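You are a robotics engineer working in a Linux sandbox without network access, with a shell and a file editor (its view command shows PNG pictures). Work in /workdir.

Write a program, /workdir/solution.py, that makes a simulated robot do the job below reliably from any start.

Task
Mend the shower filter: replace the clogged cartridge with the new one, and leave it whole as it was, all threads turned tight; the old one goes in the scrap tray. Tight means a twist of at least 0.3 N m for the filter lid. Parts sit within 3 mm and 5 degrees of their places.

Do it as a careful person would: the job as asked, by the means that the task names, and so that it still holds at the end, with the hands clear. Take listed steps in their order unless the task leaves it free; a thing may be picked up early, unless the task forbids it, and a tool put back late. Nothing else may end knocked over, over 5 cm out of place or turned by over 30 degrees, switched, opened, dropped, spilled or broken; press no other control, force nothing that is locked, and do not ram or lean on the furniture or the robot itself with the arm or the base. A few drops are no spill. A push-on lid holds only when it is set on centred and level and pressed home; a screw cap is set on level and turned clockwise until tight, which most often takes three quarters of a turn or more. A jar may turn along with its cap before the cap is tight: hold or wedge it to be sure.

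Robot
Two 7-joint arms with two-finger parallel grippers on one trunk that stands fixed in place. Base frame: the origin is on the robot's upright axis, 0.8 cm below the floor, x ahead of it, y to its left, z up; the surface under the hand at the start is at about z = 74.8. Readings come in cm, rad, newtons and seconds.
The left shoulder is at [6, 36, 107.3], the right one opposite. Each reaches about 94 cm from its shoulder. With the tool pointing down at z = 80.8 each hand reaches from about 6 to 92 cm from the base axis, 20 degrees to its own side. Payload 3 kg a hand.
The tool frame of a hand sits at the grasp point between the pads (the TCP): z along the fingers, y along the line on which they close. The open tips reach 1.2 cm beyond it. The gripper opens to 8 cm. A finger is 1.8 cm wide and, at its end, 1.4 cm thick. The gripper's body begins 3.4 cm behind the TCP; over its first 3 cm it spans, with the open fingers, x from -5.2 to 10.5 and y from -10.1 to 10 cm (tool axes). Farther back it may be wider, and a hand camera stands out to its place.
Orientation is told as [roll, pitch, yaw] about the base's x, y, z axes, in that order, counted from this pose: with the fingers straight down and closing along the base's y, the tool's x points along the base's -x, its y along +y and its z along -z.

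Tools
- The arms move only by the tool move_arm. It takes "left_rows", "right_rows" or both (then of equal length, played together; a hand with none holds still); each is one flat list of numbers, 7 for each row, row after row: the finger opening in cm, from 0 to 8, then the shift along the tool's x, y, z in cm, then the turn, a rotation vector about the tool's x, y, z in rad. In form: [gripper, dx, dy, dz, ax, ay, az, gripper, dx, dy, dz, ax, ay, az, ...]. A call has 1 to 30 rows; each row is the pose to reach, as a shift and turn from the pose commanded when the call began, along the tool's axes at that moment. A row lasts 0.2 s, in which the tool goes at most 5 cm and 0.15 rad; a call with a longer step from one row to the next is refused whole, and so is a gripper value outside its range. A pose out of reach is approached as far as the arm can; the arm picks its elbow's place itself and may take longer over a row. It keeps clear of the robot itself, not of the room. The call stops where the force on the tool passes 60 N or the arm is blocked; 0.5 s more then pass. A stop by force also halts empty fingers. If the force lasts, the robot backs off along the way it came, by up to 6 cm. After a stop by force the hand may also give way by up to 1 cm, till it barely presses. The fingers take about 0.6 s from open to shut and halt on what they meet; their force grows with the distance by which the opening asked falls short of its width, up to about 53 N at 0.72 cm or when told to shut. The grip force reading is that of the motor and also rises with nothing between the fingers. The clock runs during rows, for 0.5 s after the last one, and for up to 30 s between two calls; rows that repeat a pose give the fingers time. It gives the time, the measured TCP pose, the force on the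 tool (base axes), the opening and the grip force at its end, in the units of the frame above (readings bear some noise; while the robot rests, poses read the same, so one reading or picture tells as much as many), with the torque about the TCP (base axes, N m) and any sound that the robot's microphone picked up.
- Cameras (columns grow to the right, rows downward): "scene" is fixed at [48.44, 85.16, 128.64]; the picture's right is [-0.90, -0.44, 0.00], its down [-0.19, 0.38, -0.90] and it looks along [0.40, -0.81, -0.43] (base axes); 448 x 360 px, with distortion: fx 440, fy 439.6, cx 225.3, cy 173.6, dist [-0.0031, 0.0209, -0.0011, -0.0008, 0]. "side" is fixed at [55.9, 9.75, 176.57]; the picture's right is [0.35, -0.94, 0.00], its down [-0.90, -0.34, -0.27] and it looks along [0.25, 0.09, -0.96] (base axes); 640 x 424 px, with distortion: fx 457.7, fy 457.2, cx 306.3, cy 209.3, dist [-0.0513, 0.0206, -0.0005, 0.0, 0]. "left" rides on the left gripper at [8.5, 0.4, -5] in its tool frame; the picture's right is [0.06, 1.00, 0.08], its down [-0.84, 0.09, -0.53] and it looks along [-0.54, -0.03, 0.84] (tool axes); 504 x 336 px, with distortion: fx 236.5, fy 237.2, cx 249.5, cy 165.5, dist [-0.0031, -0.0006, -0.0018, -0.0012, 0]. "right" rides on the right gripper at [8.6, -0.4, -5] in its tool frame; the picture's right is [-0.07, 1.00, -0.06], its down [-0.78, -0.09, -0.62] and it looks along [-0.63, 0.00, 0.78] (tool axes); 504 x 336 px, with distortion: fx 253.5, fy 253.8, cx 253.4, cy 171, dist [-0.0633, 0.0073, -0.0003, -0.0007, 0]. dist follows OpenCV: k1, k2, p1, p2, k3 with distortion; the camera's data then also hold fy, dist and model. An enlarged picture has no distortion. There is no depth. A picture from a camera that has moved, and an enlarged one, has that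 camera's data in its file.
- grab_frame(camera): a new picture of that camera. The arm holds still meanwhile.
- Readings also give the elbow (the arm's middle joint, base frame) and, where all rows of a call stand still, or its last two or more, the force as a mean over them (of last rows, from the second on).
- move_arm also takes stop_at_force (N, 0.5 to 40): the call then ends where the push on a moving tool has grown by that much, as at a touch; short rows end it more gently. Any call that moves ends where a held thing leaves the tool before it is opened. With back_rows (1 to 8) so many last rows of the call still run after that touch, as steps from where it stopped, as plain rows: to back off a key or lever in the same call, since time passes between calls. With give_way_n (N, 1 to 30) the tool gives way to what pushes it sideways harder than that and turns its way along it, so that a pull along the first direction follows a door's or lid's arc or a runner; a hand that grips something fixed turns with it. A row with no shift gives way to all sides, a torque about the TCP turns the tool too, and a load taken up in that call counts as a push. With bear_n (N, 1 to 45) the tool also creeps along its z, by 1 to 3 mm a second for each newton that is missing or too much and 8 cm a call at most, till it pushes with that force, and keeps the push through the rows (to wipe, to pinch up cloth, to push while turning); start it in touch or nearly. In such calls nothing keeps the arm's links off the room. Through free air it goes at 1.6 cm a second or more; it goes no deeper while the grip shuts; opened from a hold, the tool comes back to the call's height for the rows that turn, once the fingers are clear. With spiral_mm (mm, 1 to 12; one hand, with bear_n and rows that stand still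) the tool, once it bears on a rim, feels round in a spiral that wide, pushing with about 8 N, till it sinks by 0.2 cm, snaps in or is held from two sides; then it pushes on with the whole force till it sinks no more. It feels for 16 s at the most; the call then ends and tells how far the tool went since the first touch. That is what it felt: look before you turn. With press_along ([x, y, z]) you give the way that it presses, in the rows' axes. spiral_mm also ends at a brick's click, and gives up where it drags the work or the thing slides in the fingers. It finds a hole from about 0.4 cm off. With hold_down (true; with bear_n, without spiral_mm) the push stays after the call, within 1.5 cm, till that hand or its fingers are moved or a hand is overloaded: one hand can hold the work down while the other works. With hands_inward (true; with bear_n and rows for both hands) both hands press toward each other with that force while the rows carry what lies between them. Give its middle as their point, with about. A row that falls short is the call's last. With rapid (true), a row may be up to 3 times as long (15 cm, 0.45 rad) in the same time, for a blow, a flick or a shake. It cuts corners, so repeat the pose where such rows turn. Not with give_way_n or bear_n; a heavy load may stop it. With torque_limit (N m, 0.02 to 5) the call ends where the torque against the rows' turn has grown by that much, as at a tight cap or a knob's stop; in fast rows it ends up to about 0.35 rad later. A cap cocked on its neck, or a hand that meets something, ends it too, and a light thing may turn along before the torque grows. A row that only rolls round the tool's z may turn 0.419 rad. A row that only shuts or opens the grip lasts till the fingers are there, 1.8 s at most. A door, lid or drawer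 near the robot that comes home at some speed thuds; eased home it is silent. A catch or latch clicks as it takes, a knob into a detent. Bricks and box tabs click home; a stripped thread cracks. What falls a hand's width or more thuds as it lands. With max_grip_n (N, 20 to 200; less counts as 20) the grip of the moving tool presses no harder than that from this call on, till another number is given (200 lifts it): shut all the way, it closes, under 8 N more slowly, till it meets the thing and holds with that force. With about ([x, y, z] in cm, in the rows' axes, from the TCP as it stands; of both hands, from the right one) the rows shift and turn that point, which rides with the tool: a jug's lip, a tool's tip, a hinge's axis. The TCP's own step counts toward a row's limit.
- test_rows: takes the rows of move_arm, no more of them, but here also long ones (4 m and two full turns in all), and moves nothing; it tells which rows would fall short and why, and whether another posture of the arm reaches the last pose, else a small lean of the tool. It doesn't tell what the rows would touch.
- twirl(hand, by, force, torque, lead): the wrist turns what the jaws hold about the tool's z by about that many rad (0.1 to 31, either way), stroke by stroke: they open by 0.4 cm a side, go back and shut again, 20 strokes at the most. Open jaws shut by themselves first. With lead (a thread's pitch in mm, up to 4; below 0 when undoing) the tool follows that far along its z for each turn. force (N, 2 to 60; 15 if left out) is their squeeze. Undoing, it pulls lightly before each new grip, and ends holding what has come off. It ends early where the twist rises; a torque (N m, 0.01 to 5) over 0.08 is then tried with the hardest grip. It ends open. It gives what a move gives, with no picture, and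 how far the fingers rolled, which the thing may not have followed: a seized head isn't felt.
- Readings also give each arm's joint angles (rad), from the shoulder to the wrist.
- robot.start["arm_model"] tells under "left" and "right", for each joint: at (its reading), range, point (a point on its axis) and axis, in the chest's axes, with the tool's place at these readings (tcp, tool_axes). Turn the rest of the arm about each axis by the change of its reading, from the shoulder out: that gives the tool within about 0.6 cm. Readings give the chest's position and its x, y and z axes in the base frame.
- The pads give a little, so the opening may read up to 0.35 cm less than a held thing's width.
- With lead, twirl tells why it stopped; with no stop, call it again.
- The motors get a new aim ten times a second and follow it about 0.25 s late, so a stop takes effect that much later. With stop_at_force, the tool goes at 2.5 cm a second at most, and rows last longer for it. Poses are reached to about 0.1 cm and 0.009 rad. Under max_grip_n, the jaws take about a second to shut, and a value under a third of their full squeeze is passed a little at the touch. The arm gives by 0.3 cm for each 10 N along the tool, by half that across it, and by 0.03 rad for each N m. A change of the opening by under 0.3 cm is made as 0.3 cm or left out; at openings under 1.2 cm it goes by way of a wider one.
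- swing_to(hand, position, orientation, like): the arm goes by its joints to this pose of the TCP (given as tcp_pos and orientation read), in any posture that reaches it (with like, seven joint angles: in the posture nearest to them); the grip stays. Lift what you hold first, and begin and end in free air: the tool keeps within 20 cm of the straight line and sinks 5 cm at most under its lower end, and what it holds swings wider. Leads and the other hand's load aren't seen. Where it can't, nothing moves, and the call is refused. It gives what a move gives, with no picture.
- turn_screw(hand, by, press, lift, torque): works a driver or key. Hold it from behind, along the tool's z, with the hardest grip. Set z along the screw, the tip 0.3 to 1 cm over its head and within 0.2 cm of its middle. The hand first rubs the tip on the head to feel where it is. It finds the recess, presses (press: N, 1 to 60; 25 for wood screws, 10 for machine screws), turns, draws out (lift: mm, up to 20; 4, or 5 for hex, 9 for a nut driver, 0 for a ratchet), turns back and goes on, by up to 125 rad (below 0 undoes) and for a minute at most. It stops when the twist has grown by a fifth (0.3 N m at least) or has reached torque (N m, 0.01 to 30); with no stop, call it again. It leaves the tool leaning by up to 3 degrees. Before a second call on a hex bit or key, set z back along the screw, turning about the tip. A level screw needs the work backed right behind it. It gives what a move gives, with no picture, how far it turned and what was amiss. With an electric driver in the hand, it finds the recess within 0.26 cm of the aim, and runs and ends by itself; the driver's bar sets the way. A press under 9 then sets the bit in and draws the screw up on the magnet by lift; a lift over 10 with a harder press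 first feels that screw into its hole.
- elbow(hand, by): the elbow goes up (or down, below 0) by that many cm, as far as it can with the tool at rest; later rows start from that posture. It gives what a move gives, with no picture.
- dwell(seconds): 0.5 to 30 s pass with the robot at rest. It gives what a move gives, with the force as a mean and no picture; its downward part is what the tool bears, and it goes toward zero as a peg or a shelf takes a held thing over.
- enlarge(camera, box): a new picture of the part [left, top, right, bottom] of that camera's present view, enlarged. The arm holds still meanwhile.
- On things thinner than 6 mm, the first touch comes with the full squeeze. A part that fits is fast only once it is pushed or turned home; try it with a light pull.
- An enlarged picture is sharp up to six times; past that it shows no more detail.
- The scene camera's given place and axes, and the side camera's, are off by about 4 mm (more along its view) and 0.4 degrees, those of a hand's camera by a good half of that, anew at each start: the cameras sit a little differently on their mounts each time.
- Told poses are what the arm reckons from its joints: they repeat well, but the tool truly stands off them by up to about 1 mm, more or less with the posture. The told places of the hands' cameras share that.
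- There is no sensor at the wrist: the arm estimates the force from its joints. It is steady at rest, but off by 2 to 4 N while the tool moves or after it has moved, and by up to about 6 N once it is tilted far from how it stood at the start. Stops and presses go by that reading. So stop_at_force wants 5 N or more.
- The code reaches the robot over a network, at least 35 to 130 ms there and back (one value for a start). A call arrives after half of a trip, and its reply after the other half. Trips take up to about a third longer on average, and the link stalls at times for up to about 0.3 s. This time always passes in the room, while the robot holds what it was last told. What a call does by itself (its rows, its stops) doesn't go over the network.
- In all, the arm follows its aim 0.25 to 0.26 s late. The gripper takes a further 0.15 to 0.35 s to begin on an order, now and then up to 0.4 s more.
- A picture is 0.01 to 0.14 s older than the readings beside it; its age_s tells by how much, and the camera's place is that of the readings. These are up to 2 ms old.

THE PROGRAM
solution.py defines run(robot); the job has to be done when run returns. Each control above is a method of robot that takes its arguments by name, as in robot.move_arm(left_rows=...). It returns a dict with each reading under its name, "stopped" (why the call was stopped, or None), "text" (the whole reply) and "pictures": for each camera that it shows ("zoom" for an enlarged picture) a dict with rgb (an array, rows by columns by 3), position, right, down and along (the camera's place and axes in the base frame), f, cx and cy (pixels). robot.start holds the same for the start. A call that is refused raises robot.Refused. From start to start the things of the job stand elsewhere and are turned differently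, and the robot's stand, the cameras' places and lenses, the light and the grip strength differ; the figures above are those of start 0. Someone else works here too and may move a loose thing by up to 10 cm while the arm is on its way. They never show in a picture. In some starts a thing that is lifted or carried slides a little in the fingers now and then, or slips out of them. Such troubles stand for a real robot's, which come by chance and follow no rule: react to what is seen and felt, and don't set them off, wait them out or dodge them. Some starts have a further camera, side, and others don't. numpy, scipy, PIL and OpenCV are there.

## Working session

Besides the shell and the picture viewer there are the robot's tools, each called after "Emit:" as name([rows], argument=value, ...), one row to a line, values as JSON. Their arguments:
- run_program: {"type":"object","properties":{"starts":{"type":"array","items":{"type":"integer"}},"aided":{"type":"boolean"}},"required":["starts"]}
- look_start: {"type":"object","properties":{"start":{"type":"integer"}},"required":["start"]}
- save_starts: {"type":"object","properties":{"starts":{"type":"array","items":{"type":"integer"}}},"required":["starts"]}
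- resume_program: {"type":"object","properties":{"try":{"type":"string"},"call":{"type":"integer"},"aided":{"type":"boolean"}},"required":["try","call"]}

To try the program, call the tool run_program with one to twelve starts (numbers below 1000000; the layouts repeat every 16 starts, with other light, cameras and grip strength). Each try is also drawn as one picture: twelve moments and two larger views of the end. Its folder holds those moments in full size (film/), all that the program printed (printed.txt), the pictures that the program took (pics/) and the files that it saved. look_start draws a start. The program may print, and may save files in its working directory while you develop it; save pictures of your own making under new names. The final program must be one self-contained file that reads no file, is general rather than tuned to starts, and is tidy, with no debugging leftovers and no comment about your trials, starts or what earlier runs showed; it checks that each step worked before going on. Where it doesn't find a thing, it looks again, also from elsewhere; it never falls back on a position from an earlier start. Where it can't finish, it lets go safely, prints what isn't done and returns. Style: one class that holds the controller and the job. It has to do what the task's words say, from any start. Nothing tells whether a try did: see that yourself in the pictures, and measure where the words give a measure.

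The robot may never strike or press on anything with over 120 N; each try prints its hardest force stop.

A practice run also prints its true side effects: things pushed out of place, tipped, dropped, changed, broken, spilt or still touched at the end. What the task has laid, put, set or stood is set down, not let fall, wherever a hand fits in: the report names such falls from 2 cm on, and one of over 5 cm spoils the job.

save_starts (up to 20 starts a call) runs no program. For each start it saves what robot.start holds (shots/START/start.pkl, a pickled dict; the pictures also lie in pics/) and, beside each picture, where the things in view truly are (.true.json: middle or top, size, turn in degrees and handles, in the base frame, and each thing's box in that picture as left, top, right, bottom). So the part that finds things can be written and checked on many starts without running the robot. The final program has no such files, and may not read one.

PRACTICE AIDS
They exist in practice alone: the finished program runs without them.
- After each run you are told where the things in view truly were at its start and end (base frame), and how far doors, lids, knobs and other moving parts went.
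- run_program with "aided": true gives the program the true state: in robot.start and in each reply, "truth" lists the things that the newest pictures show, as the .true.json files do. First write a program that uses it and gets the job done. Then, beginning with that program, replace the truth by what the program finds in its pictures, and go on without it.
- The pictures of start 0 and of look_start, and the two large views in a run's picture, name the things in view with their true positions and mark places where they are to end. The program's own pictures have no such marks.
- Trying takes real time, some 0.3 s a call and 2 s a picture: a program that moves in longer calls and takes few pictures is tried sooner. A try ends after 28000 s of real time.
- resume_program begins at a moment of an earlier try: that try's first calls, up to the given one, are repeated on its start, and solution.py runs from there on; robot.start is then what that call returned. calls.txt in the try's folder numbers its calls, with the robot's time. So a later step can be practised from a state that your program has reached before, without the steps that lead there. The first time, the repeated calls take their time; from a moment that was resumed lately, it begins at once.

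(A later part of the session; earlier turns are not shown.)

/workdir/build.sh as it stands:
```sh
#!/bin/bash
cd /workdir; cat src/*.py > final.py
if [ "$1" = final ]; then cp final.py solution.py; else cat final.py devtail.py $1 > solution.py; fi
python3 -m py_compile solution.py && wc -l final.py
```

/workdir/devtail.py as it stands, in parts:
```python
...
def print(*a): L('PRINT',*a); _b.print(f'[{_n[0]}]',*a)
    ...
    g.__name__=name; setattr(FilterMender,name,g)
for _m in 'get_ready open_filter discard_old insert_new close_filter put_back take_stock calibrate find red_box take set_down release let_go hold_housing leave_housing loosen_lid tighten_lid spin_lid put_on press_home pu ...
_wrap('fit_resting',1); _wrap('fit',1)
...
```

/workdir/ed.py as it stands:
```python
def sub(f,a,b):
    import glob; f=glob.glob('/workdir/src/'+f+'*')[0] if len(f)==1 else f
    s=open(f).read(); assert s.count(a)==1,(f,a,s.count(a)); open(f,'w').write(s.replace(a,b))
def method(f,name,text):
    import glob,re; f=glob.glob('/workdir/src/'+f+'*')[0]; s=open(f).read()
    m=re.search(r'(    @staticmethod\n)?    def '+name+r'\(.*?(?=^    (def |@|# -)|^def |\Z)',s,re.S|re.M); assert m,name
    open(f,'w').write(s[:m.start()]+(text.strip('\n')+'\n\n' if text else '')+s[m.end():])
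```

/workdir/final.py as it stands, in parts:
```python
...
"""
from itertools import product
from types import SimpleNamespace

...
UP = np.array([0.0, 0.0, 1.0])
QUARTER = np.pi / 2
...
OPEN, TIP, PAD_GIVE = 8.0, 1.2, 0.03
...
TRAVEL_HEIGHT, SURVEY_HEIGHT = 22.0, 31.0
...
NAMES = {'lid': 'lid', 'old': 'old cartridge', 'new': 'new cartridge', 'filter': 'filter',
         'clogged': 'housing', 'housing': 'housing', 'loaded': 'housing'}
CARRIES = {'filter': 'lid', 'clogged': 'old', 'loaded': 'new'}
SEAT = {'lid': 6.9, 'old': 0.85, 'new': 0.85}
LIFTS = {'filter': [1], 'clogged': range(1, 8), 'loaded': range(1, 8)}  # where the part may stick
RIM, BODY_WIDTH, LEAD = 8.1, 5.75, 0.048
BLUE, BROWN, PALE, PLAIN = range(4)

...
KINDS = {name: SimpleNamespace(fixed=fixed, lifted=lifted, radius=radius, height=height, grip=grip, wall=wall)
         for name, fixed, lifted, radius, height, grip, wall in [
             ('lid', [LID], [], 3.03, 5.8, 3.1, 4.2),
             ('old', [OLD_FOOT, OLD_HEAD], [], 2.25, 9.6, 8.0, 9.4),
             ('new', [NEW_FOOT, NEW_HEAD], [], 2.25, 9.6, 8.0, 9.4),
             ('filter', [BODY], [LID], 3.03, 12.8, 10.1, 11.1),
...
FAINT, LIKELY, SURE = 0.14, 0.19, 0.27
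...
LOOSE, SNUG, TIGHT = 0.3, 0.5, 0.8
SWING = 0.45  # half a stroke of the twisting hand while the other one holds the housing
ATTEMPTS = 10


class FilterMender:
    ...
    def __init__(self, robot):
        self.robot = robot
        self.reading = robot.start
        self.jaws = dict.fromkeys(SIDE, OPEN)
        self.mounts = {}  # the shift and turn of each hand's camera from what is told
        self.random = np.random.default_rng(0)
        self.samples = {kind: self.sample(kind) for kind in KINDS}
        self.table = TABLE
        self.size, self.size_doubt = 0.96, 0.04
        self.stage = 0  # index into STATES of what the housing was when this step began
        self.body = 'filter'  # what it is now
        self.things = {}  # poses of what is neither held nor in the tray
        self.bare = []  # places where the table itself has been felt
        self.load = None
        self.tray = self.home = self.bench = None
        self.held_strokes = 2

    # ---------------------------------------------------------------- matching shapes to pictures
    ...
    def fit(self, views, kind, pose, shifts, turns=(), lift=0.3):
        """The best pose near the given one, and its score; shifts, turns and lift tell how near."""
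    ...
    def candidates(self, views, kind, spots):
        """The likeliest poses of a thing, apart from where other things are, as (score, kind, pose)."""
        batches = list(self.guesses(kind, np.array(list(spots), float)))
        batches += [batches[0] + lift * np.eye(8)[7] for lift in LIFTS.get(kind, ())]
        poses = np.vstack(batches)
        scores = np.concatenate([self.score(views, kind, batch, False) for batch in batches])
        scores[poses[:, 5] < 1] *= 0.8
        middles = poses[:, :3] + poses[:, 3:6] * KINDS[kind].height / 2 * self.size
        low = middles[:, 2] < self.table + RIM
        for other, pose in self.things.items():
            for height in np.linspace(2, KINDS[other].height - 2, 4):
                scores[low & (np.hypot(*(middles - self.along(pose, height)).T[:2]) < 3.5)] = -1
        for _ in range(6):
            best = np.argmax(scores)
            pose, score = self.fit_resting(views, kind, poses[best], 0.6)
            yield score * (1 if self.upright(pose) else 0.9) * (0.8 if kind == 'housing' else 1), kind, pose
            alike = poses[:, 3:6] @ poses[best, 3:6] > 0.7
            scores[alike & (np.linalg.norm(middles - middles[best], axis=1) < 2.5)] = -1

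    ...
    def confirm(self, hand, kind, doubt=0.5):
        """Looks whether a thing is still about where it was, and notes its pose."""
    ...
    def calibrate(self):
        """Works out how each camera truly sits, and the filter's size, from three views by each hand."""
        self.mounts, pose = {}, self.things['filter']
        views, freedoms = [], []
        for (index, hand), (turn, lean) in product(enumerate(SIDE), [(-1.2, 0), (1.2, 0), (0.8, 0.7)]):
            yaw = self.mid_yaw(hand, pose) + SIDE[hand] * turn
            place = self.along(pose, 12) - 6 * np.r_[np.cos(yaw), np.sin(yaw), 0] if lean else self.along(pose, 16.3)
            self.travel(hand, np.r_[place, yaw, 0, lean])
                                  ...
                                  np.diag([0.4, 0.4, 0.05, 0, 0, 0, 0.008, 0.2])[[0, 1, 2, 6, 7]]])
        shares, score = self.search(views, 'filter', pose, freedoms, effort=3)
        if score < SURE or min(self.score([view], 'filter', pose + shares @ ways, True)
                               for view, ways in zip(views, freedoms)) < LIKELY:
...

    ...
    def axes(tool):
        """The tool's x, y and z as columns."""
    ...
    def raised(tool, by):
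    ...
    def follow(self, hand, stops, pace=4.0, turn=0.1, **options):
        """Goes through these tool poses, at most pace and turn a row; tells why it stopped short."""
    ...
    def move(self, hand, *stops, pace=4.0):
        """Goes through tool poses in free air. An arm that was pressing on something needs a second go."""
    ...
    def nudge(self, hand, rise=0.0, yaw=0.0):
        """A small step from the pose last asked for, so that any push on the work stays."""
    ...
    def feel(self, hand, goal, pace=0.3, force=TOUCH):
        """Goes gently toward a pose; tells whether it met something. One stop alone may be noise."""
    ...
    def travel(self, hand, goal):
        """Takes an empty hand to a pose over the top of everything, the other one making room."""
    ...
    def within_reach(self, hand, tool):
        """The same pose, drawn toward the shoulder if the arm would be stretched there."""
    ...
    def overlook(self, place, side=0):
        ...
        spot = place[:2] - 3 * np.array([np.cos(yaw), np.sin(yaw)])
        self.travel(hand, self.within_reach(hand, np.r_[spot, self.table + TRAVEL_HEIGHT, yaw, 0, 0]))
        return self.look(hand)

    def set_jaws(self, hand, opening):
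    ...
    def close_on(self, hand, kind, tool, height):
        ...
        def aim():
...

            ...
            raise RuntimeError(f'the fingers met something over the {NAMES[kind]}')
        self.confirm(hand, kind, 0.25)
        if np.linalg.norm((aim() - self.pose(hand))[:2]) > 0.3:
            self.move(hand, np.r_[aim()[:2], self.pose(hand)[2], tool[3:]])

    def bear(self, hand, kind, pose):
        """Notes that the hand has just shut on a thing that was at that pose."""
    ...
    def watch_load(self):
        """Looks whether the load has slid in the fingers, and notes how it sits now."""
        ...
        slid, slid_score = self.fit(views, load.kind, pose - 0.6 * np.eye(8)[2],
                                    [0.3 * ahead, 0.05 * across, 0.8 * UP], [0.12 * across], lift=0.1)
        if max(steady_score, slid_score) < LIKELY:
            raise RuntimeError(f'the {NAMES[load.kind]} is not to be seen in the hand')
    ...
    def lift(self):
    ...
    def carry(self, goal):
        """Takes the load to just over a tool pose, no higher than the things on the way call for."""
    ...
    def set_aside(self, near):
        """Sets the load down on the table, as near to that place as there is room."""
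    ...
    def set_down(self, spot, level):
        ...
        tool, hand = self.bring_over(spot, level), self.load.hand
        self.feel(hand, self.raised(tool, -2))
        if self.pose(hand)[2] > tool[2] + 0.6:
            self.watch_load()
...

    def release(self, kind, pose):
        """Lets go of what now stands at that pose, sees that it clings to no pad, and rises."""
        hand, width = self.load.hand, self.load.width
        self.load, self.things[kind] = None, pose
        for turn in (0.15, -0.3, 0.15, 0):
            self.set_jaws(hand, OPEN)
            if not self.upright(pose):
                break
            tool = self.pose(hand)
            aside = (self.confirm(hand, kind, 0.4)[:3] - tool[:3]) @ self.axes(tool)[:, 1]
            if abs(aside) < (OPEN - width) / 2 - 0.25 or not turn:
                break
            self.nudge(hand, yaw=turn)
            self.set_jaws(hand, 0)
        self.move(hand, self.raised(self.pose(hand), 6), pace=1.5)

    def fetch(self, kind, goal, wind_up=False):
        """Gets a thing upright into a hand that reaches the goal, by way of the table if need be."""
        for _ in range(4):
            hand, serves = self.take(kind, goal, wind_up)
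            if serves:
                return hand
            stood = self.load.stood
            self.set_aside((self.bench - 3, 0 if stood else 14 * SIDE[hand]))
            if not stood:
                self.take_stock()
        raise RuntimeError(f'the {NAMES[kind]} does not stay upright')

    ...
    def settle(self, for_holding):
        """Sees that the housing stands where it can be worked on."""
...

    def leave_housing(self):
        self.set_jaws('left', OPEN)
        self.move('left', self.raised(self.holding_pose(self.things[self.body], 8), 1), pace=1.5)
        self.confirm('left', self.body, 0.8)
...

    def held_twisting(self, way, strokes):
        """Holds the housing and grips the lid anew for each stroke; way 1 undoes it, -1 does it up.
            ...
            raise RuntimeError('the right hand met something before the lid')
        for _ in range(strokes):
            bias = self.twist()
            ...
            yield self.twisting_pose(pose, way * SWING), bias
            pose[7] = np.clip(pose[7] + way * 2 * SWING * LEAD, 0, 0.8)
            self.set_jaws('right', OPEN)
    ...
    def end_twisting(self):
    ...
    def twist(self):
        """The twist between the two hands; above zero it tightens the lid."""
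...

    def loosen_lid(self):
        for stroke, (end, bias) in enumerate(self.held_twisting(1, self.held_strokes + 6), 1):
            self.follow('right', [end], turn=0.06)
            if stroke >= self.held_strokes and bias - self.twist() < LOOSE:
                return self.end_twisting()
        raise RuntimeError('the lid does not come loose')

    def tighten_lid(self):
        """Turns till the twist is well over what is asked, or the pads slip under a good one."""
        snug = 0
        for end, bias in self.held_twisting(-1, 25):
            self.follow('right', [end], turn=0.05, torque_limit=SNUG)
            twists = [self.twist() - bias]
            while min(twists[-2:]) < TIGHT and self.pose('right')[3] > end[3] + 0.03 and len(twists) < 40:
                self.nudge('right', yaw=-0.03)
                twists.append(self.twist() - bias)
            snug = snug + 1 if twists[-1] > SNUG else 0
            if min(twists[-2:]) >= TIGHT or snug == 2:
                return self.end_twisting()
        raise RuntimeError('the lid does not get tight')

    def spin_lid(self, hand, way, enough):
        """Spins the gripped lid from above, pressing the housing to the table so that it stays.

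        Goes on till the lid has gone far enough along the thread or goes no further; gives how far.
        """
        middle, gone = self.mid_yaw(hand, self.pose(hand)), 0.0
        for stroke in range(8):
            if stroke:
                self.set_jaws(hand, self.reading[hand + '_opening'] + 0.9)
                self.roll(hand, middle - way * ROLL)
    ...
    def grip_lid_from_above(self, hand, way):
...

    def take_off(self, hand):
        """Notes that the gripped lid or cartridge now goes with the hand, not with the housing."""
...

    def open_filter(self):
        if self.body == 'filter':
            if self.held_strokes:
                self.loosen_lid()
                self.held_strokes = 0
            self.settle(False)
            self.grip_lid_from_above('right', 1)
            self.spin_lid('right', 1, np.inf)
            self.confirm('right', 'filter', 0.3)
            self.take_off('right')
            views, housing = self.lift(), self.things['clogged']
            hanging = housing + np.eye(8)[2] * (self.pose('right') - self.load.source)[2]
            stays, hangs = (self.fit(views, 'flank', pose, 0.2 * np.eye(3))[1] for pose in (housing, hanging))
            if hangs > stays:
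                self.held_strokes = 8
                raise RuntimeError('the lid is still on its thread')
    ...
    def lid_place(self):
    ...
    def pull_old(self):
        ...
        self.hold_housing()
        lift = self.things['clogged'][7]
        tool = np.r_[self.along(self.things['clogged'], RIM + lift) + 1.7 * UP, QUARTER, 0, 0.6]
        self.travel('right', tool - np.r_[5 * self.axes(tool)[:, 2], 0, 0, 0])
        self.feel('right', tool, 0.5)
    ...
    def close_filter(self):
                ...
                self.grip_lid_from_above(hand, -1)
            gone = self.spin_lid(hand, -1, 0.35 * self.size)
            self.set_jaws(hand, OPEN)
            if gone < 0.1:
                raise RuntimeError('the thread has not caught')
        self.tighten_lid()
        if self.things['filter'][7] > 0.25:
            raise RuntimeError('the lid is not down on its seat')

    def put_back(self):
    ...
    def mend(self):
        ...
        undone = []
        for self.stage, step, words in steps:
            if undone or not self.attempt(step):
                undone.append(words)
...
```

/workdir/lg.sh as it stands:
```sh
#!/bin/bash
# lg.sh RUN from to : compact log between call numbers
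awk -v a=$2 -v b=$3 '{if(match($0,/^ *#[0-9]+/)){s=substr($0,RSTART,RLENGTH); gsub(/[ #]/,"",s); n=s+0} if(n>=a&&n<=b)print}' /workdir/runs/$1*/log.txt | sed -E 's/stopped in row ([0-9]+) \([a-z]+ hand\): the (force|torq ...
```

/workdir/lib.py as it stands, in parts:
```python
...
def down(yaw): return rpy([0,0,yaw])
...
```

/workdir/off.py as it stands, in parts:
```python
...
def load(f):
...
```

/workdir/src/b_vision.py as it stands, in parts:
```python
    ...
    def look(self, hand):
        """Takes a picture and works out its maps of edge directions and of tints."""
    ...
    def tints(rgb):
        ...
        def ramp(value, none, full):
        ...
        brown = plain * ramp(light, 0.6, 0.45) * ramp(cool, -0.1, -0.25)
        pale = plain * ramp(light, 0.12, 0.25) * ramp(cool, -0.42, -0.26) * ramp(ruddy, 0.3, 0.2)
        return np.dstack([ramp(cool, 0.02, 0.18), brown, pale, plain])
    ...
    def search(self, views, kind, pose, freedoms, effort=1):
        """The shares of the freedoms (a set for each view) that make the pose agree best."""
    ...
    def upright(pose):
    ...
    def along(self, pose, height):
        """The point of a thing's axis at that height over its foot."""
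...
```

```bash
cd /workdir && cp -r src src_040 && cat > e1.py <<'EOF'
from ed import *
# ---- head
sub('a','from itertools import product\n','from contextlib import suppress\nfrom itertools import product\n')
sub('a','ATTEMPTS = 10\n','STROKES, ATTEMPTS = 34, 12\n')
sub('a',"        self.held_strokes = 2\n","        self.loosened = self.spun = False  # how far the undoing of the lid has got\n")
sub('a',"RIM, BODY_WIDTH, LEAD = 8.1, 5.75, 0.048\n","RIM, BODY_WIDTH = 8.1, 5.75\nTHREAD, LEAD = 1.0, 0.048  # the lid's whole travel, and its travel for each radian\n")
# ---- vision
sub('b',"ramp(cool, -0.42, -0.26)","ramp(cool, -0.55, -0.38)")
sub('c',"(0.8 if kind == 'housing' else 1), kind, pose","(1 if low[best] and kind != 'housing' else 0.8), kind, pose")
sub('c',"""        shares, score = self.search(views, 'filter', pose, freedoms, effort=3)
""","""        shares, score = max((self.search(views, 'filter', pose, freedoms, effort=3) for _ in range(2)),
                            key=lambda found: found[1])
""")
sub('d',"""        self.travel(hand, self.within_reach(hand, np.r_[spot, self.table + TRAVEL_HEIGHT, yaw, 0, 0]))
""","""        with suppress(RuntimeError):  # a view from as near as the arm gets will do
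            self.travel(hand, self.within_reach(hand, np.r_[spot, self.table + TRAVEL_HEIGHT, yaw, 0, 0]))
""")
# ---- handling
sub('e',"""        self.confirm(hand, kind, 0.25)
        if np.linalg""","""        if self.upright(self.things[kind]):
            self.confirm(hand, kind, 0.25)
        if np.linalg""")
sub('e',"[0.3 * ahead, 0.05 * across, 0.8 * UP], [0.12 * across], lift=0.1)","[0.3 * ahead, 0.05 * across, 0.8 * UP], [0.12 * across], lift=0.1)")
sub('e',"if max(steady_score, slid_score) < LIKELY:","if load.stood and max(steady_score, slid_score) < LIKELY:")
sub('e',"""        self.feel(hand, self.raised(tool, -2))
        if self.pose""","""        if not self.feel(hand, self.raised(tool, -2.5)):
            raise RuntimeError(f'the {NAMES[self.load.kind]} does not touch down')
        if self.pose""")
method('e','release','''
    def release(self, kind, pose):
        """Lets go of what now rests at that pose, and rises."""
        hand = self.load.hand
        self.load, self.things[kind] = None, pose
        if self.upright(pose):
            self.unhand(hand, kind)
        else:
            self.set_jaws(hand, OPEN)
        self.move(hand, self.raised(self.pose(hand), 6), pace=1.5)

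    def unhand(self, hand, kind):
        """Opens the jaws round a standing thing, and works it loose if it clings to a pad."""
        width = self.reading[hand + '_opening']
        self.set_jaws(hand, OPEN)
        tool = self.pose(hand)
        sink, turn, _, rock = np.diag([0, 0, -0.6, 0.15, 0, 0.14])[2:]
        wiggle = [sink, 2 * turn, -2 * turn, rock, -rock] if abs(tool[5]) < 0.4 else [turn, -turn]
        for way in (1, -1, 1, -1, 1, -1, 0):
            aside = (self.confirm(hand, kind, 0.4)[:3] - tool[:3]) @ self.axes(self.pose(hand))[:, 1]
            if abs(aside) < (OPEN - width) / 2 - 0.25:
                return
            self.set_jaws(hand, width + 0.9)
            self.follow(hand, tool + [*wiggle, way * turn], 0.4)
            self.set_jaws(hand, 0)
            self.set_jaws(hand, OPEN)
''')
# ---- two hands
sub('f',"""    def leave_housing(self):
        self.set_jaws('left', OPEN)
""","""    def leave_housing(self):
        self.unhand('left', self.body)
""")
sub('f',"def held_twisting(self, way, strokes):","def held_twisting(self, way):")
sub('f',"for _ in range(strokes):","for _ in range(STROKES):")
sub('f',"LEAD, 0, 0.8)","LEAD, 0, THREAD)")
method('f','loosen_lid','''
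    def loosen_lid(self):
        """Undoes the lid till it turns easily."""
        for stroke, (end, bias) in enumerate(self.held_twisting(1)):
            self.follow('right', [end], turn=0.06)
            if stroke and bias - self.twist() < LOOSE:
                return self.end_twisting()
        raise RuntimeError('the lid does not come loose')

    def work_lid_off(self, rest):
        """Takes off a lid that may stick, stroke by stroke, trying it with a light pull after each."""
        for end, _ in self.held_twisting(1):
            self.follow('right', [end], turn=0.06)
            gap = (self.pose('right') - self.pose('left'))[2]
            self.nudge('right', rise=0.6)
            if (self.pose('right') - self.pose('left'))[2] > gap + 0.45:
                return self.draw_off(rest)
            self.nudge('right', rise=-0.6)
        raise RuntimeError('the lid does not come off')

    def draw_off(self, rest):
        """Lifts the gripped part clear of the held housing, and lets go of that."""
        tool = self.pose('right')
        depth = KINDS[rest].height - SEAT[CARRIES[self.body]] - self.things[self.body][7]
        self.take_off(rest)
        self.nudge('right', rise=depth * self.size + 2)
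        self.watch_load()
        self.carry(tool + [3, -7, 0, 0, 0, 0])
        self.leave_housing()
''')
method('f','tighten_lid','''
    def tighten_lid(self):
        """Turns till the twist is well over what is asked, or the pads slip under a good one.

        Tells whether that came about with the lid down on its seat. A cocked lid is not forced.
        """
        snug, tight = 0, False
        for end, bias in self.held_twisting(-1):
            limit = TIGHT if self.things['filter'][7] < THREAD / 2 else SNUG
            self.follow('right', [end], turn=0.05, torque_limit=SNUG)
            twists = [self.twist() - bias]
            while min(twists[-2:]) < limit and self.pose('right')[3] > end[3] + 0.03 and len(twists) < 40:
                self.nudge('right', yaw=-0.03)
                twists.append(self.twist() - bias)
            snug = snug + 1 if twists[-1] > SNUG else 0
            tight = min(twists[-2:]) >= limit or snug == 2
            if tight:
                break
        self.end_twisting()
        return tight and self.things['filter'][7] < THREAD / 3
''')
method('f','take_off','''
    def spin_lid_off(self):
        """Spins the loosened lid off, and sees after a short lift that the housing has stayed down."""
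        self.settle(False)
        self.grip_lid_from_above('right', 1)
        self.spin_lid('right', 1, np.inf)
        self.spun = True
        self.confirm('right', 'filter', 0.3)
        self.take_off('clogged')
        self.nudge('right', rise=1.5)
        views = [self.look('right')]
        stays, hangs = (self.fit(views, 'flank', self.things['clogged'] + rise * np.eye(8)[2], 0.08 * np.eye(3))[1]
                        for rise in (0, 1.5))
        if hangs > stays:
            raise RuntimeError('the lid is still on its thread')
        self.lift()

    def take_off(self, rest):
        """Notes that the lid or cartridge now goes with the right hand, and what rests without it."""
        part, pose = CARRIES[self.body], self.things.pop(self.body)
        self.bear('right', part, np.r_[self.along(pose, SEAT[part] + pose[7]), pose[3:7], 0])
        self.body, self.things[rest] = rest, np.r_[pose[:7], 0]
''')
# ---- job
method('g','open_filter','''
    def open_filter(self):
        if not self.loosened:
            self.loosen_lid()
            self.loosened = True
        if not self.spun:
            self.spin_lid_off()
        elif self.body == 'filter':
            self.work_lid_off('clogged')
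        elif not self.upright(self.things['lid']) or np.linalg.norm(self.things['lid'][:2] - self.lid_place()) > 5:
            self.fetch('lid', self.lid_place())
        if self.load:
            self.set_aside(self.lid_place())
'''.replace("if not self.spun:","if self.body == 'filter' and not self.spun:").replace("if not self.loosened:","if self.body == 'filter' and not self.loosened:"))
sub('g',"""        self.take_off('right')
        self.nudge('right', rise=(RIM - SEAT['old'] - lift) * self.size + 2)
        self.watch_load()
        self.carry(tool + [3, -7, 0, 0, 0, 0])
        self.leave_housing()
""","""        self.draw_off('housing')
""")
sub('g',"""        lift = self.things['clogged'][7]
        tool = np.r_[self.along(self.things['clogged'], RIM + lift) + 1.7 * UP, QUARTER, 0, 0.6]
""","""        pose = self.things['clogged']
        tool = np.r_[self.along(pose, RIM + pose[7]) + 1.7 * UP, QUARTER, 0, 0.6]
""")
sub('g',"""            gone = self.spin_lid(hand, -1, 0.35 * self.size)
            self.set_jaws(hand, OPEN)
            if gone < 0.1:
                raise RuntimeError('the thread has not caught')
        self.tighten_lid()
        if self.things['filter'][7] > 0.25:
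            raise RuntimeError('the lid is not down on its seat')
""","""            self.spin_lid(hand, -1, 0.35 * self.size)
            self.unhand(hand, 'filter')
        if not self.tighten_lid():
            self.work_lid_off('loaded')
            self.set_aside(self.lid_place())
            raise RuntimeError('the lid did not go down on its seat')
""")
sub('g',"""        for self.stage, step, words in steps:
""","""        for stage, step, words in steps:
            self.stage = stage
""")
sub('devtail.py',"pull_old lift'","pull_old lift work_lid_off spin_lid_off draw_off unhand'")
EOF
python3 e1.py && ./build.sh && cat tintstat.py | head -40
```

```text
1171 final.py
from off import *
import glob,sys
m=mender(); R={}
for run in sorted(glob.glob('runs/02[235]_*')+glob.glob('runs/030_*')+glob.glob('runs/0[4-9]*')):
    run=run[5:]
    try: D=dataset(run)
    except Exception as e: continue
    for d in D:
        items=[(f[0],f[2]) for f in d['fits'][:1] if f[0]!='flank']
        if not items and 40<d['n']<58 and run.startswith('030') and d['tool'][2]<93: m.size=d['size']; items=[('filter',tpose(m,d,'filter'))]
        for k,p in items:
            t=d['truth'].get(NAME.get(k,'filter housing'))
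            if not t or np.linalg.norm(np.array(t['centre'][:2])-p[:2])>1: continue
            v=dview(m,d); T=m.samples[k][1]
            x,y,_,_,seen=m.project(v,T,p[None].astype(np.float32))
            c=cv2.remap(v.rgb,x,y,cv2.INTER_LINEAR)[0]
            for tint in range(4):
                s=seen[0]&(T[:,4]==tint)
                if s.sum()<4: continue
                r,g,b=np.median(c[s],0)
                R.setdefault((tint,k),[]).append(((b-r)/(b+r+10),(r-g)/(r+g+10),(r+g+b)/3/np.median(v.rgb.mean(2))))
np.set_printoptions(precision=2,suppress=True,linewidth=200)
for k,a in sorted(R.items()):
    q=np.percentile(a,[0,3,50,97,100],axis=0).T; print(['BLUE','BROWN','PALE','PLAIN'][k[0]],k[1],len(a),'cool',q[0],'ruddy',q[1],'light',q[2])
```

```bash
cd /workdir && python3 - <<'EOF'
from ed import *
sub('e',"for way in (1, -1, 1, -1, 1, -1, 0):","for way in (1, -1) * 3:")
EOF
cat > hook_work.py <<'EOF'
def _hook(m):
    m.spun=True; t=m.tighten_lid; n=[0]
    def tl():
        r=t(); n[0]+=1; print('tighten',r,m.things['filter'][7]); return r and n[0]>1
    m.tighten_lid=tl
EOF
./build.sh hook_work.py
```

```text
1171 final.py
```

Emit:
run_program(starts=[3,19,21,26], aided=true)

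```text
start 3: the program ran to its end; ended at 1526 s after 707 calls; force stops 0; side effects: none; picture: runs/039_start3/film.png
truly, at the start (base frame, cm): new cartridge middle [77.5, 32.2, 79.8], turned -42.0 degrees; filter lid middle [80.3, 14.0, 84.2], turned -85.0 degrees; scrap tray top [84.3, -2.3, 75.9], turned 97.0 degrees; scrap tray middle [84.3, -2.3, 76.9], turned 97.0 degrees; filter housing middle [80.3, 14.0, 79.1], turned -85.0 degrees
truly, at the end (base frame, cm): new cartridge middle [80.3, 14.0, 80.5], turned -84.0 degrees; filter lid middle [80.3, 14.1, 84.2], turned -2.0 degrees; clogged cartridge middle [84.2, -2.1, 80.1], turned -114.0 degrees; scrap tray top [84.3, -2.3, 75.9], turned 97.0 degrees; filter housing middle [80.3, 14.1, 79.1], turned -122.0 degrees; shower filter kit board middle [82.7, 13.7, 74.9], turned -84.0 degrees
[217] Setback: there is no room for the lid.
[219] While setting down: there is no room for the lid.
[432] tighten True 0.0
[569] Setback: there is no room for the lid.
[571] While setting down: there is no room for the lid.
[688] tighten True 0.0
[707] The filter is mended.

start 19: the program ran to its end; ended at 1986 s after 840 calls; force stops 0; side effects: filter housing was pushed out of place; picture: runs/039_start19/film.png
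truly, at the start (base frame, cm): new cartridge middle [77.5, 32.2, 79.8], turned -42.0 degrees; filter lid middle [80.3, 14.0, 84.2], turned -85.0 degrees; scrap tray top [84.3, -2.3, 75.9], turned 97.0 degrees; filter housing middle [80.3, 14.0, 79.1], turned -85.0 degrees
truly, at the end (base frame, cm): new cartridge middle [65.4, 0.6, 79.3], turned -64.0 degrees; filter lid middle [68.1, -7.0, 76.9], turned -147.0 degrees; clogged cartridge middle [84.2, -1.9, 80.1], turned -122.0 degrees; scrap tray top [84.3, -2.3, 75.9], turned 97.0 degrees; shower filter kit board middle [82.7, 13.7, 74.9], turned -84.0 degrees; filter housing middle [65.4, 0.7, 77.9], turned -110.0 degrees
[97] Setback: the lid has slipped out.
[237] Setback: there is no room for the lid.
[239] While setting down: there is no room for the lid.
[270] Setback: the lid is not where it was.
[459] tighten True 0.0
[596] Setback: there is no room for the lid.
[598] While setting down: there is no room for the lid.
[627] Setback: the lid is not where it was.
[648] Setback: the lid is not where it was.
[669] Setback: the lid is not where it was.
[690] Setback: the lid is not where it was.
[711] Setback: the lid is not where it was.
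[732] Setback: the lid is not where it was.
[753] Setback: the lid is not where it was.
[774] Setback: the lid is not where it was.
[792] Setback: the lid is not where it was.
[813] Setback: the lid is not where it was.
[838] Setback: the lid is not where it was.
[840] Not done: screwing the lid tight, putting the filter back.

start 21: the program ran to its end; ended at 1743 s after 797 calls; force stops 0; side effects: none; picture: runs/039_start21/film.png
truly, at the start (base frame, cm): new cartridge middle [79.8, 30.0, 79.4], turned -106.0 degrees; filter lid middle [79.2, 4.7, 84.8], turned 161.0 degrees; scrap tray top [82.2, -10.7, 74.9], turned 85.0 degrees; scrap tray middle [82.2, -10.7, 76.0], turned 85.0 degrees; filter housing middle [79.2, 4.7, 78.6], turned -91.0 degrees; shower filter kit board middle [82.8, 5.9, 73.9], turned -89.0 degrees
truly, at the end (base frame, cm): new cartridge middle [79.3, 4.4, 80.2], turned -134.0 degrees; filter lid middle [79.2, 4.5, 84.6], turned -172.0 degrees; clogged cartridge middle [82.6, -10.5, 79.8], turned -108.0 degrees; scrap tray top [82.2, -10.7, 74.9], turned 85.0 degrees; scrap tray middle [82.2, -10.7, 76.0], turned 85.0 degrees; filter housing middle [79.2, 4.5, 78.6], turned -119.0 degrees; shower filter kit board middle [82.8, 5.9, 73.9], turned -89.0 degrees
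[212] Setback: there is no room for the lid.
[214] While setting down: there is no room for the lid.
[247] Setback: the lid is not where it was.
[464] tighten True 0.014886720258705348
[637] Setback: there is no room for the lid.
[639] While setting down: there is no room for the lid.
[778] tighten True 0.016815285614150424
[797] The filter is mended.

start 26: the program ran to its end; ended at 1385 s after 640 calls; force stops 0; side effects: none; picture: runs/039_start26/film.png
truly, at the start (base frame, cm): new cartridge middle [77.6, 28.0, 80.5], turned 4.0 degrees; filter lid middle [79.0, 11.5, 85.6], turned -81.0 degrees; scrap tray top [82.5, -7.2, 76.1], turned -100.0 degrees; scrap tray middle [82.5, -7.2, 77.2], turned -100.0 degrees; filter housing middle [79.0, 11.5, 79.8], turned -81.0 degrees
truly, at the end (base frame, cm): new cartridge middle [79.3, 11.4, 81.4], turned -11.0 degrees; filter lid middle [79.2, 11.5, 85.6], turned -36.0 degrees; clogged cartridge middle [82.8, -7.0, 80.9], turned -100.0 degrees; scrap tray top [82.5, -7.2, 76.1], turned -100.0 degrees; filter housing middle [79.2, 11.5, 79.8], turned -98.0 degrees; shower filter kit board middle [81.8, 9.2, 75.1], turned -87.0 degrees; scrap tray middle [82.5, -7.2, 77.2], turned -100.0 degrees
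[193] Setback: there is no room for the lid.
[195] While setting down: there is no room for the lid.
[393] tighten True 0.03331810135597922
[518] Setback: there is no room for the lid.
[520] While setting down: there is no room for the lid.
[621] tighten True 0.016176103107027474
[640] The filter is mended.
```

```bash
cd /workdir && ./lg.sh 039_start19 580 630 190 | grep -v "pic\|red_box"
```

```text
#580 t1328.1 r n16 [65.49 0.52 83.93] [-0.003 -0.928 2.028] F [-1.4 -2.0 9.3] tw 0.07 o 5.31 
#581 t1329.1 r n2 [65.55 0.52 84.13] [-0.003 -0.925 2.027] F [1.5 -4.0 -3.9] tw 0.18 o 5.31 
#582 t1330.1 r n2 [65.55 0.58 83.94] [-0.004 -0.928 2.026] F [1.6 -2.0 4.8] tw 0.24 o 5.31 
#583 t1332.0 r n3 [65.55 0.59 83.77] [0.005 -0.922 2.019] F [0.1 -1.2 1.5] tw 0.21 o 8.0 
#584 t1334.7 r n10 [65.36 0.53 83.93] [-0.007 -0.92 1.127] F [-0.2 -1.8 1.0] tw 0.12 o 8.0 
#585 t1337.0 r n3 [65.35 0.54 83.93] [-0.007 -0.921 1.129] F [0.0 -1.1 1.0] tw 0.14 o 5.34 
#586 t1340.8 r n16 [65.47 0.58 83.96] [-0.009 -0.925 2.026] F [0.8 -4.1 5.8] tw 0.13 o 5.38 
#587 t1341.9 r n2 [65.43 0.57 84.43] [-0.005 -0.925 2.02] F [1.0 -3.7 3.0] tw 0.08 o 5.38 
> draw_off loaded
#588 t1344.9 r n12 [65.47 0.56 88.85] [-0.005 -0.925 2.02] F [0.7 -1.6 0.7] tw 0.15 o 5.38 
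= fit lid ([65.44 0.81 85.83 -0.00 -0.00 1.00 0.89 0.00],0.12) truth@589 [65.4 0.7] foot 86.1 tilt 0 yaw -148.0
= fit lid ([65.19 1.12 86.50 -0.00 -0.00 1.00 0.89 0.00],0.40) truth@589 [65.4 0.7] foot 86.1 tilt 0 yaw -148.0
#590 t1347.5 r n9 [68.47 -6.45 87.95] [-0.007 -0.925 2.021] F [1.1 -2.2 -0.7] tw 0.20 o 5.38 
> leave_housing
> unhand left loaded
#591 t1349.1 l n3 [65.44 1.24 79.26] [-0.016 1.426 1.553] F [-2.2 -0.6 -1.1] tw 0.19 o 8.0 
= fit_resting loaded ([65.43 0.88 74.36 UP 0.89 0.07],0.44) truth@592 [65.4 0.7] foot 74.3 tilt 0 yaw -110.0 | part@592 foot 75.0 yaw -64.0
#593 t1351.1 l n6 [65.36 8.88 80.9] [0.249 1.555 1.826] F [-2.8 1.3 -2.1] tw 0.17 o 8.0 
= fit_resting loaded ([65.46 0.80 74.36 UP 0.89 0.00],0.47) truth@594 [65.4 0.7] foot 74.3 tilt 0 yaw -110.0 | part@594 foot 75.0 yaw -64.0
#595 t1356.7 l n24 [63.5 21.57 101.5] [-0.002 0.665 0.674] F [0.7 0.4 -1.2] tw 0.23 o 8.0 
#596 t1360.5 l n16 [61.94 30.93 105.43] [0.005 -0.004 -0.004] F [-1.7 -0.3 -1.9] tw 0.12 o 8.0 
PRINT Setback: there is no room for the lid.
> let_go
#597 t1362.2 r n3 [68.46 -6.39 87.95] [-0.007 -0.925 2.021] F [0.6 -2.6 -0.2] tw 0.13 o 5.34 
= fit lid ([68.19 -5.84 85.53 -0.00 -0.01 1.00 0.89 0.00],0.43) truth@598 [68.4 -6.3] foot 85.2 tilt 0 yaw -148.0
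= fit lid ([68.14 -5.80 85.56 -0.01 0.00 1.00 0.89 0.00],0.44) truth@598 [68.4 -6.3] foot 85.2 tilt 0 yaw -148.0
PRINT While setting down: there is no room for the lid.
#599 t1364.1 r n3 [68.46 -6.39 87.95] [-0.007 -0.925 2.021] F [0.7 -2.6 -0.2] tw 0.14 o 5.34 
#600 t1368.7 r n23 [68.41 -6.44 79.04] [-0.007 -0.924 2.019] F [-0.6 -1.8 1.9] tw 0.14 o 5.34 STOP20 force
#601 t1370.0 r n13 [68.45 -6.46 79.0] [0.007 -0.918 2.005] F [1.6 -2.8 2.3] tw 0.20 o 5.34 STOP3 force
#602 t1371.6 r n3 [68.44 -6.46 79.02] [-0.002 -0.922 2.021] F [1.2 -1.9 2.6] tw 0.17 o 7.94 
#603 t1377.0 r n24 [64.35 -21.99 102.0] [0.005 -0.338 0.735] F [0.5 -1.0 1.9] tw 0.10 o 7.94 
#604 t1380.0 r n12 [62.14 -31.02 105.39] [-0.005 0.002 0.003] F [-0.8 -1.3 -0.4] tw -0.03 o 7.94 
> take_stock
#605 t1382.0 r n7 [58.99 -16.93 105.33] [0.002 -0.002 0.003] F [-1.4 -1.9 2.1] tw 0.07 o 7.94 
#606 t1384.0 l n7 [58.99 16.96 105.31] [0.0 0.0 0.0] F [-0.2 2.2 -1.5] tw 0.08 o 8.0 
> find (loaded,filter) (<>,<>)
cand 1 loaded 0.42 [65.4  0.7 79. ] 0| 0.23 [66.7 -7.7 78.6] 16| 0.18 [63.8 -1.2 79. ] 0|
cand 1 filter 0.29 [48.7  0.6 77.1] 90| 0.25 [66.7 -7.7 79.8] 15| 0.19 [64.9 -7.7 77.1] 90|
cand 1 loaded 0.38 [65.3  0.6 79. ] 0| 0.22 [62.2  2.5 78.1] 10| 0.22 [44.9 32.  76.9] 90|
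cand 1 filter 0.21 [68.4 -2.8 77.1] 90| 0.19 [66.7 -0.9 77.1] 90| 0.14 [68.2 -5.3 77.1] 90|
#609 t1390.7 r n7 [61.9 -30.99 105.34] [0.0 0.002 -0.002] F [0.0 -1.1 0.6] tw 0.13 o 7.94 
#610 t1394.7 l n17 [64.96 3.69 96.33] [-0.002 0.002 -1.436] F [-1.2 1.9 -1.8] tw 0.18 o 8.0 
#612 t1399.8 l n22 [62.51 -0.37 96.39] [-0.003 0.002 0.367] F [-2.6 1.9 -1.9] tw 0.15 o 8.0 
cand 2 loaded 0.42 [65.4  0.7 79. ] 0| 0.18 [65.3  1.2 78.8] 8| 0.12 [66.1 -2.  79.6] 16|
cand 2 filter 0.12 [68.   1.7 77.1] 90| 0.12 [65.4  0.5 81.4] 5| 0.10 [65.7 -2.5 77.1] 90|
= find loaded
> find (lid) (<>,<>)
cand 1 lid 0.53 [68.4  4.3 76.6] 137| 0.52 [67.9 -7.  76.9] 0| 0.31 [67.9 -7.  77.1] 90|
cand 1 lid 0.36 [68.3 -2.4 76.7] 147| 0.31 [47.2 46.4 77.1] 90| 0.30 [68.  -7.1 76.9] 0|
#614 t1409.1 l n22 [67.91 7.23 96.4] [0.002 0.003 -1.375] F [-1.0 1.4 -1.0] tw 0.11 o 8.0 
#616 t1414.2 l n22 [65.69 3.11 96.39] [-0.002 -0.003 0.431] F [-0.4 1.6 -0.5] tw 0.08 o 8.0 
cand 2 lid 0.16 [67.7  0.8 76.8] 146| 0.12 [67.9  1.1 77.1] 90| 0.10 [67.7  0.6 77.1] 90|
#618 t1418.0 l n12 [61.99 31.0 105.3] [-0.003 0.0 0.004] F [-2.1 1.0 -0.5] tw -0.02 o 8.0 
#619 t1421.0 r n12 [65.23 -5.6 96.34] [0.0 0.002 -0.462] F [-0.5 -1.2 0.3] tw 0.05 o 7.94 
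#621 t1426.2 r n22 [67.27 -9.98 96.39] [-0.004 -0.002 1.337] F [-0.8 -1.4 -0.5] tw 0.01 o 7.94 
cand 2 lid 0.45 [67.9 -7.  76.9] 0| 0.29 [68.6 -7.2 76.1] 147| 0.28 [68.  -6.3 76. ] 148|
= find lid
= stock loaded {'loaded': '[65.39 0.68 74.36 UP 0.89 0.05]' 'lid': '[67.95 -6.97 74.36 0.00 0.00 1.00 0.89 0.00]'} [84.23 -1.97] {'new cartridge': ([65.4 0.6 79.3] 0) 'filter lid': ([68.1 -7
> close_filter
> put_on lid
> take lid [65.39 0.68] True
#623 t1432.1 r n20 [67.93 -6.96 83.16] [0.0 -0.236 2.136] F [0.0 -2.6 1.9] tw 0.14 o 7.94 
= fit_resting lid ([67.97 -6.92 74.36 UP 0.89 0.00],0.47) truth@624 [68.1 -7.0] foot 74.3 tilt 0 yaw -147.0
#625 t1433.1 r n1 [67.98 -6.86 81.63] [0.007 -0.241 2.145] F [1.5 0.1 1.7] tw 0.16 o 7.94 
#626 t1435.7 r n10 [67.96 -6.95 77.13] [-0.004 -0.239 2.133] F [-0.3 -2.1 1.4] tw 0.10 o 7.94 
= fit_resting lid ([68.00 -6.72 74.36 UP 0.89 0.00],0.18) truth@627 [68.1 -7.0] foot 74.3 tilt 0 yaw -147.0
PRINT Setback: the lid is not where it was.
> let_go
#628 t1441.4 r n24 [63.51 -25.42 103.1] [0.0 -0.059 0.512] F [-0.2 -1.2 0.0] tw 0.08 o 7.94 
#629 t1443.4 r n7 [61.99 -30.97 105.35] [0.002 0.003 0.0] F [-0.2 -1.4 0.2] tw 0.07 o 7.94 
> take_stock
#630 t1445.4 r n7 [58.94 -16.89 105.31] [0.0 0.003 0.002] F [0.2 -1.4 -2.8] tw 0.04 o 7.94 
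```

```bash
cd /workdir && cat pv.py off.py | head -70; python3 pv.py 039_start19 624 627; ./lg.sh 039_start21 238 247 170 | grep -v "pic\|red_box"
```

```text
from off import *
import sys
ims=[]; m=mender()
for a in sys.argv[1:]:
    if '_' in a: D=dataset(a); continue
    d=min(D,key=lambda d:abs(d['n']-int(a))); v=dview(m,d); im=draw(m,v,[(f[0],f[2]) for f in d['fits']],k=1); cv2.putText(im,str(d['n']),(65,20),0,.6,(0,255,0)); ims.append(im[:,60:440])
sheet(ims,min(4,len(ims)))
"""offline helpers around final.py"""
import json,glob,pickle,numpy as np,cv2,importlib
from PIL import Image
from types import SimpleNamespace
import final as S
def load(f):
    p=json.load(open(f.replace('.png','.json'))); p['rgb']=np.array(Image.open(f).convert('RGB')); p['position']=np.array(p['position']); return p
class Fake:
    start={h+k:v for h in('left','right') for k,v in(('_tcp_pos',[60,0,100]),('_orientation',[0,0,0]))}
    def grab_frame(s,camera): return {'pictures':{camera:s.pic}}
def mender(size=1,table=74.8):
    m=S.FilterMender(Fake()); m.size=size; m.size_doubt=0; m.table=table; return m
def view(m,f,place=None):
    m.robot.pic=p=load(f); mo=m.mounts; m.mounts={}; v=m.look('left'); m.mounts=mo
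    K=np.array([[p['f'],0,p['cx']],[0,p.get('fy',p['f']),p['cy']],[0,0,1]])
    v.raw=cv2.undistort(p['rgb'],K,np.array(p.get('dist',[0]*5),float))
    if place is not None: v.place=np.float32(place)
    return v
def draw(m,v,items,k=2,crop=None):
    im=cv2.resize(v.raw,None,fx=k,fy=k,interpolation=cv2.INTER_CUBIC); X=[];Y=[]
    for (kind,p),col in zip(items,[(0,255,0),(255,0,255),(255,255,0),(0,255,255)]*3):
        x,y,tx,ty,seen=m.project(v,m.samples[kind][0],np.atleast_2d(p).astype(np.float32)); X+=list(x[0]);Y+=list(y[0])
        for a,b,c,d,e in zip(x[0],y[0],tx[0],ty[0],seen[0]):
            n=3/np.hypot(c,d)
            if e and abs(a)<5000 and abs(b)<5000: cv2.line(im,(int((a+.5)*k-c*n),int((b+.5)*k-d*n)),(int((a+.5)*k+c*n),int((b+.5)*k+d*n)),col,1)
    if crop:
        cx,cy=(min(X)+max(X))/2*k,(min(Y)+max(Y))/2*k
        im=cv2.getRectSubPix(im,(crop,crop),(float(cx),float(cy)))
    return im
def sheet(ims,cols,out='v/a.png'):
    ims=list(ims); ims+=[ims[0]*0]*(-len(ims)%cols)
    cv2.imwrite(out,np.vstack([np.hstack(ims[i:i+cols]) for i in range(0,len(ims),cols)])[...,::-1])
NAME={'lid':'filter lid','new':'new cartridge','old':'clogged cartridge'}
def dataset(run): return pickle.load(open(glob.glob(f'/workdir/runs/{run}/data.pkl')[0],'rb'))
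def dview(m,d,mount=None):
    p=dict(d['pic']); p['rgb']=cv2.imdecode(p['rgb'],1); p['position']=np.array(p['position'],float); m.robot.pic=p
    mo=m.mounts; m.mounts={}; v=m.look('left'); m.mounts=mo
    K=np.array([[p['f'],0,p['cx']],[0,p.get('fy',p['f']),p['cy']],[0,0,1]])
    v.raw=cv2.undistort(p['rgb'],K,np.array(p.get('dist',[0]*5),float))
    mount=d['mount'] if mount is None else mount
    if mount is not None and mount.ndim==2: v.matrix=np.float32(v.matrix@R.from_rotvec(m.axes(d['tool'])@mount[1]).as_matrix().T); mount=mount[0]
    if mount is not None: v.place=np.float32(p['position']+m.axes(d['tool'])@mount)
    return v
from scipy.spatial.transform import Rotation as R
def tview(m,run,d,rot=True):
    x=pickle.load(open('/workdir/mounts2.pkl','rb'))[run,d['hand']]; v=dview(m,d,x[:3]); m.size=x[6]
    if rot: v.matrix=np.float32(v.matrix@R.from_rotvec(m.axes(d['tool'])@x[3:6]).as_matrix())
    return v
def tpose(m,d,k):
    t=d['truth'][NAME.get(k,'filter housing')]; p=np.r_[t['centre'][:2],t['foot_top_z'][0],0,0,1,m.size,0]
    if k in S.CARRIES: p[7]=(d['truth'][NAME[S.CARRIES[k]]]['foot_top_z'][0]-p[2])/m.size-S.SEAT[S.CARRIES[k]]
    return p
def at(m,d):
    """puts the offline mender at the moment of a logged picture"""
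    p=dict(d['pic']); p['rgb']=cv2.imdecode(p['rgb'],1); p['position']=np.array(p['position'],float); m.robot.pic=p
    t=d['tool']; m.reading=dict(m.reading); m.reading[d['hand']+'_tcp_pos']=t[:3]; m.reading[d['hand']+'_opening']=d['jaws']
    m.reading[d['hand']+'_orientation']=R.from_euler('ZXY',t[3:]*[1,1,-1]).as_euler('xyz')
def calibrated(run,D):
    i=next(i for i,d in enumerate(D) if d['mount'] is not None); M=pickle.load(open('/workdir/mounts2.pkl','rb'))
    m=mender(D[i]['size'],D[i]['table']); seq=iter(D[i-4:i]); m.things['filter']=tpose(m,D[i-4],'filter')
    m.travel=lambda hand,goal: at(m,next(seq)); return m,M
cand 2 new 0.43 [79.8 30.1 79.5] 0| 0.25 [79.5 29.7 80.3] 5| 0.09 [80.7 25.6 75.7] 90|
= find new
#239 t532.3 l n12 [61.85 30.92 104.43] [0.005 0.002 0.002] F [-1.0 0.3 -1.3] tw 0.01 o 8.0 
#240 t535.4 r n12 [78.14 -11.96 95.25] [0.0 0.002 0.318] F [0.7 0.6 1.0] tw -0.02 o 8.0 
= stock clogged {'clogged': '[65.01 -0.25 73.39 UP 1.03 0.00]' 'lid': '[67.34 -7.48 73.39 0.00 0.00 1.00 1.03 0.00]' 'new': '[79.76 30.09 74.59 0.00 0.00 1.00 1.03 0.00]'
> open_filter
> take lid [63.23 -20.00] False
#242 t540.9 r n24 [67.38 -7.45 85.73] [-0.003 -0.359 1.637] F [0.1 0.2 1.9] tw 0.00 o 8.0 
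#243 t541.7 r n1 [67.32 -7.46 82.6] [0.005 -0.358 1.634] F [-0.6 -0.3 1.1] tw 0.01 o 8.0 
= fit_resting lid ([67.38 -7.47 73.39 UP 1.03 0.00],0.51) truth@244 [67.4 -7.6] foot 73.3 tilt 0 yaw 165.0
#245 t542.6 r n1 [67.3 -7.47 81.07] [-0.004 -0.359 1.637] F [1.2 -0.6 0.9] tw 0.11 o 8.0 
#246 t545.0 r n9 [67.54 -7.52 76.6] [-0.004 -0.359 1.637] F [0.6 -1.7 0.3] tw 0.14 o 8.0 
= fit_resting lid ([67.17 -7.12 73.39 UP 1.03 0.00],0.25) truth@247 [67.4 -7.6] foot 73.3 tilt 0 yaw 165.0
PRINT Setback: the lid is not where it was.
> let_go
```

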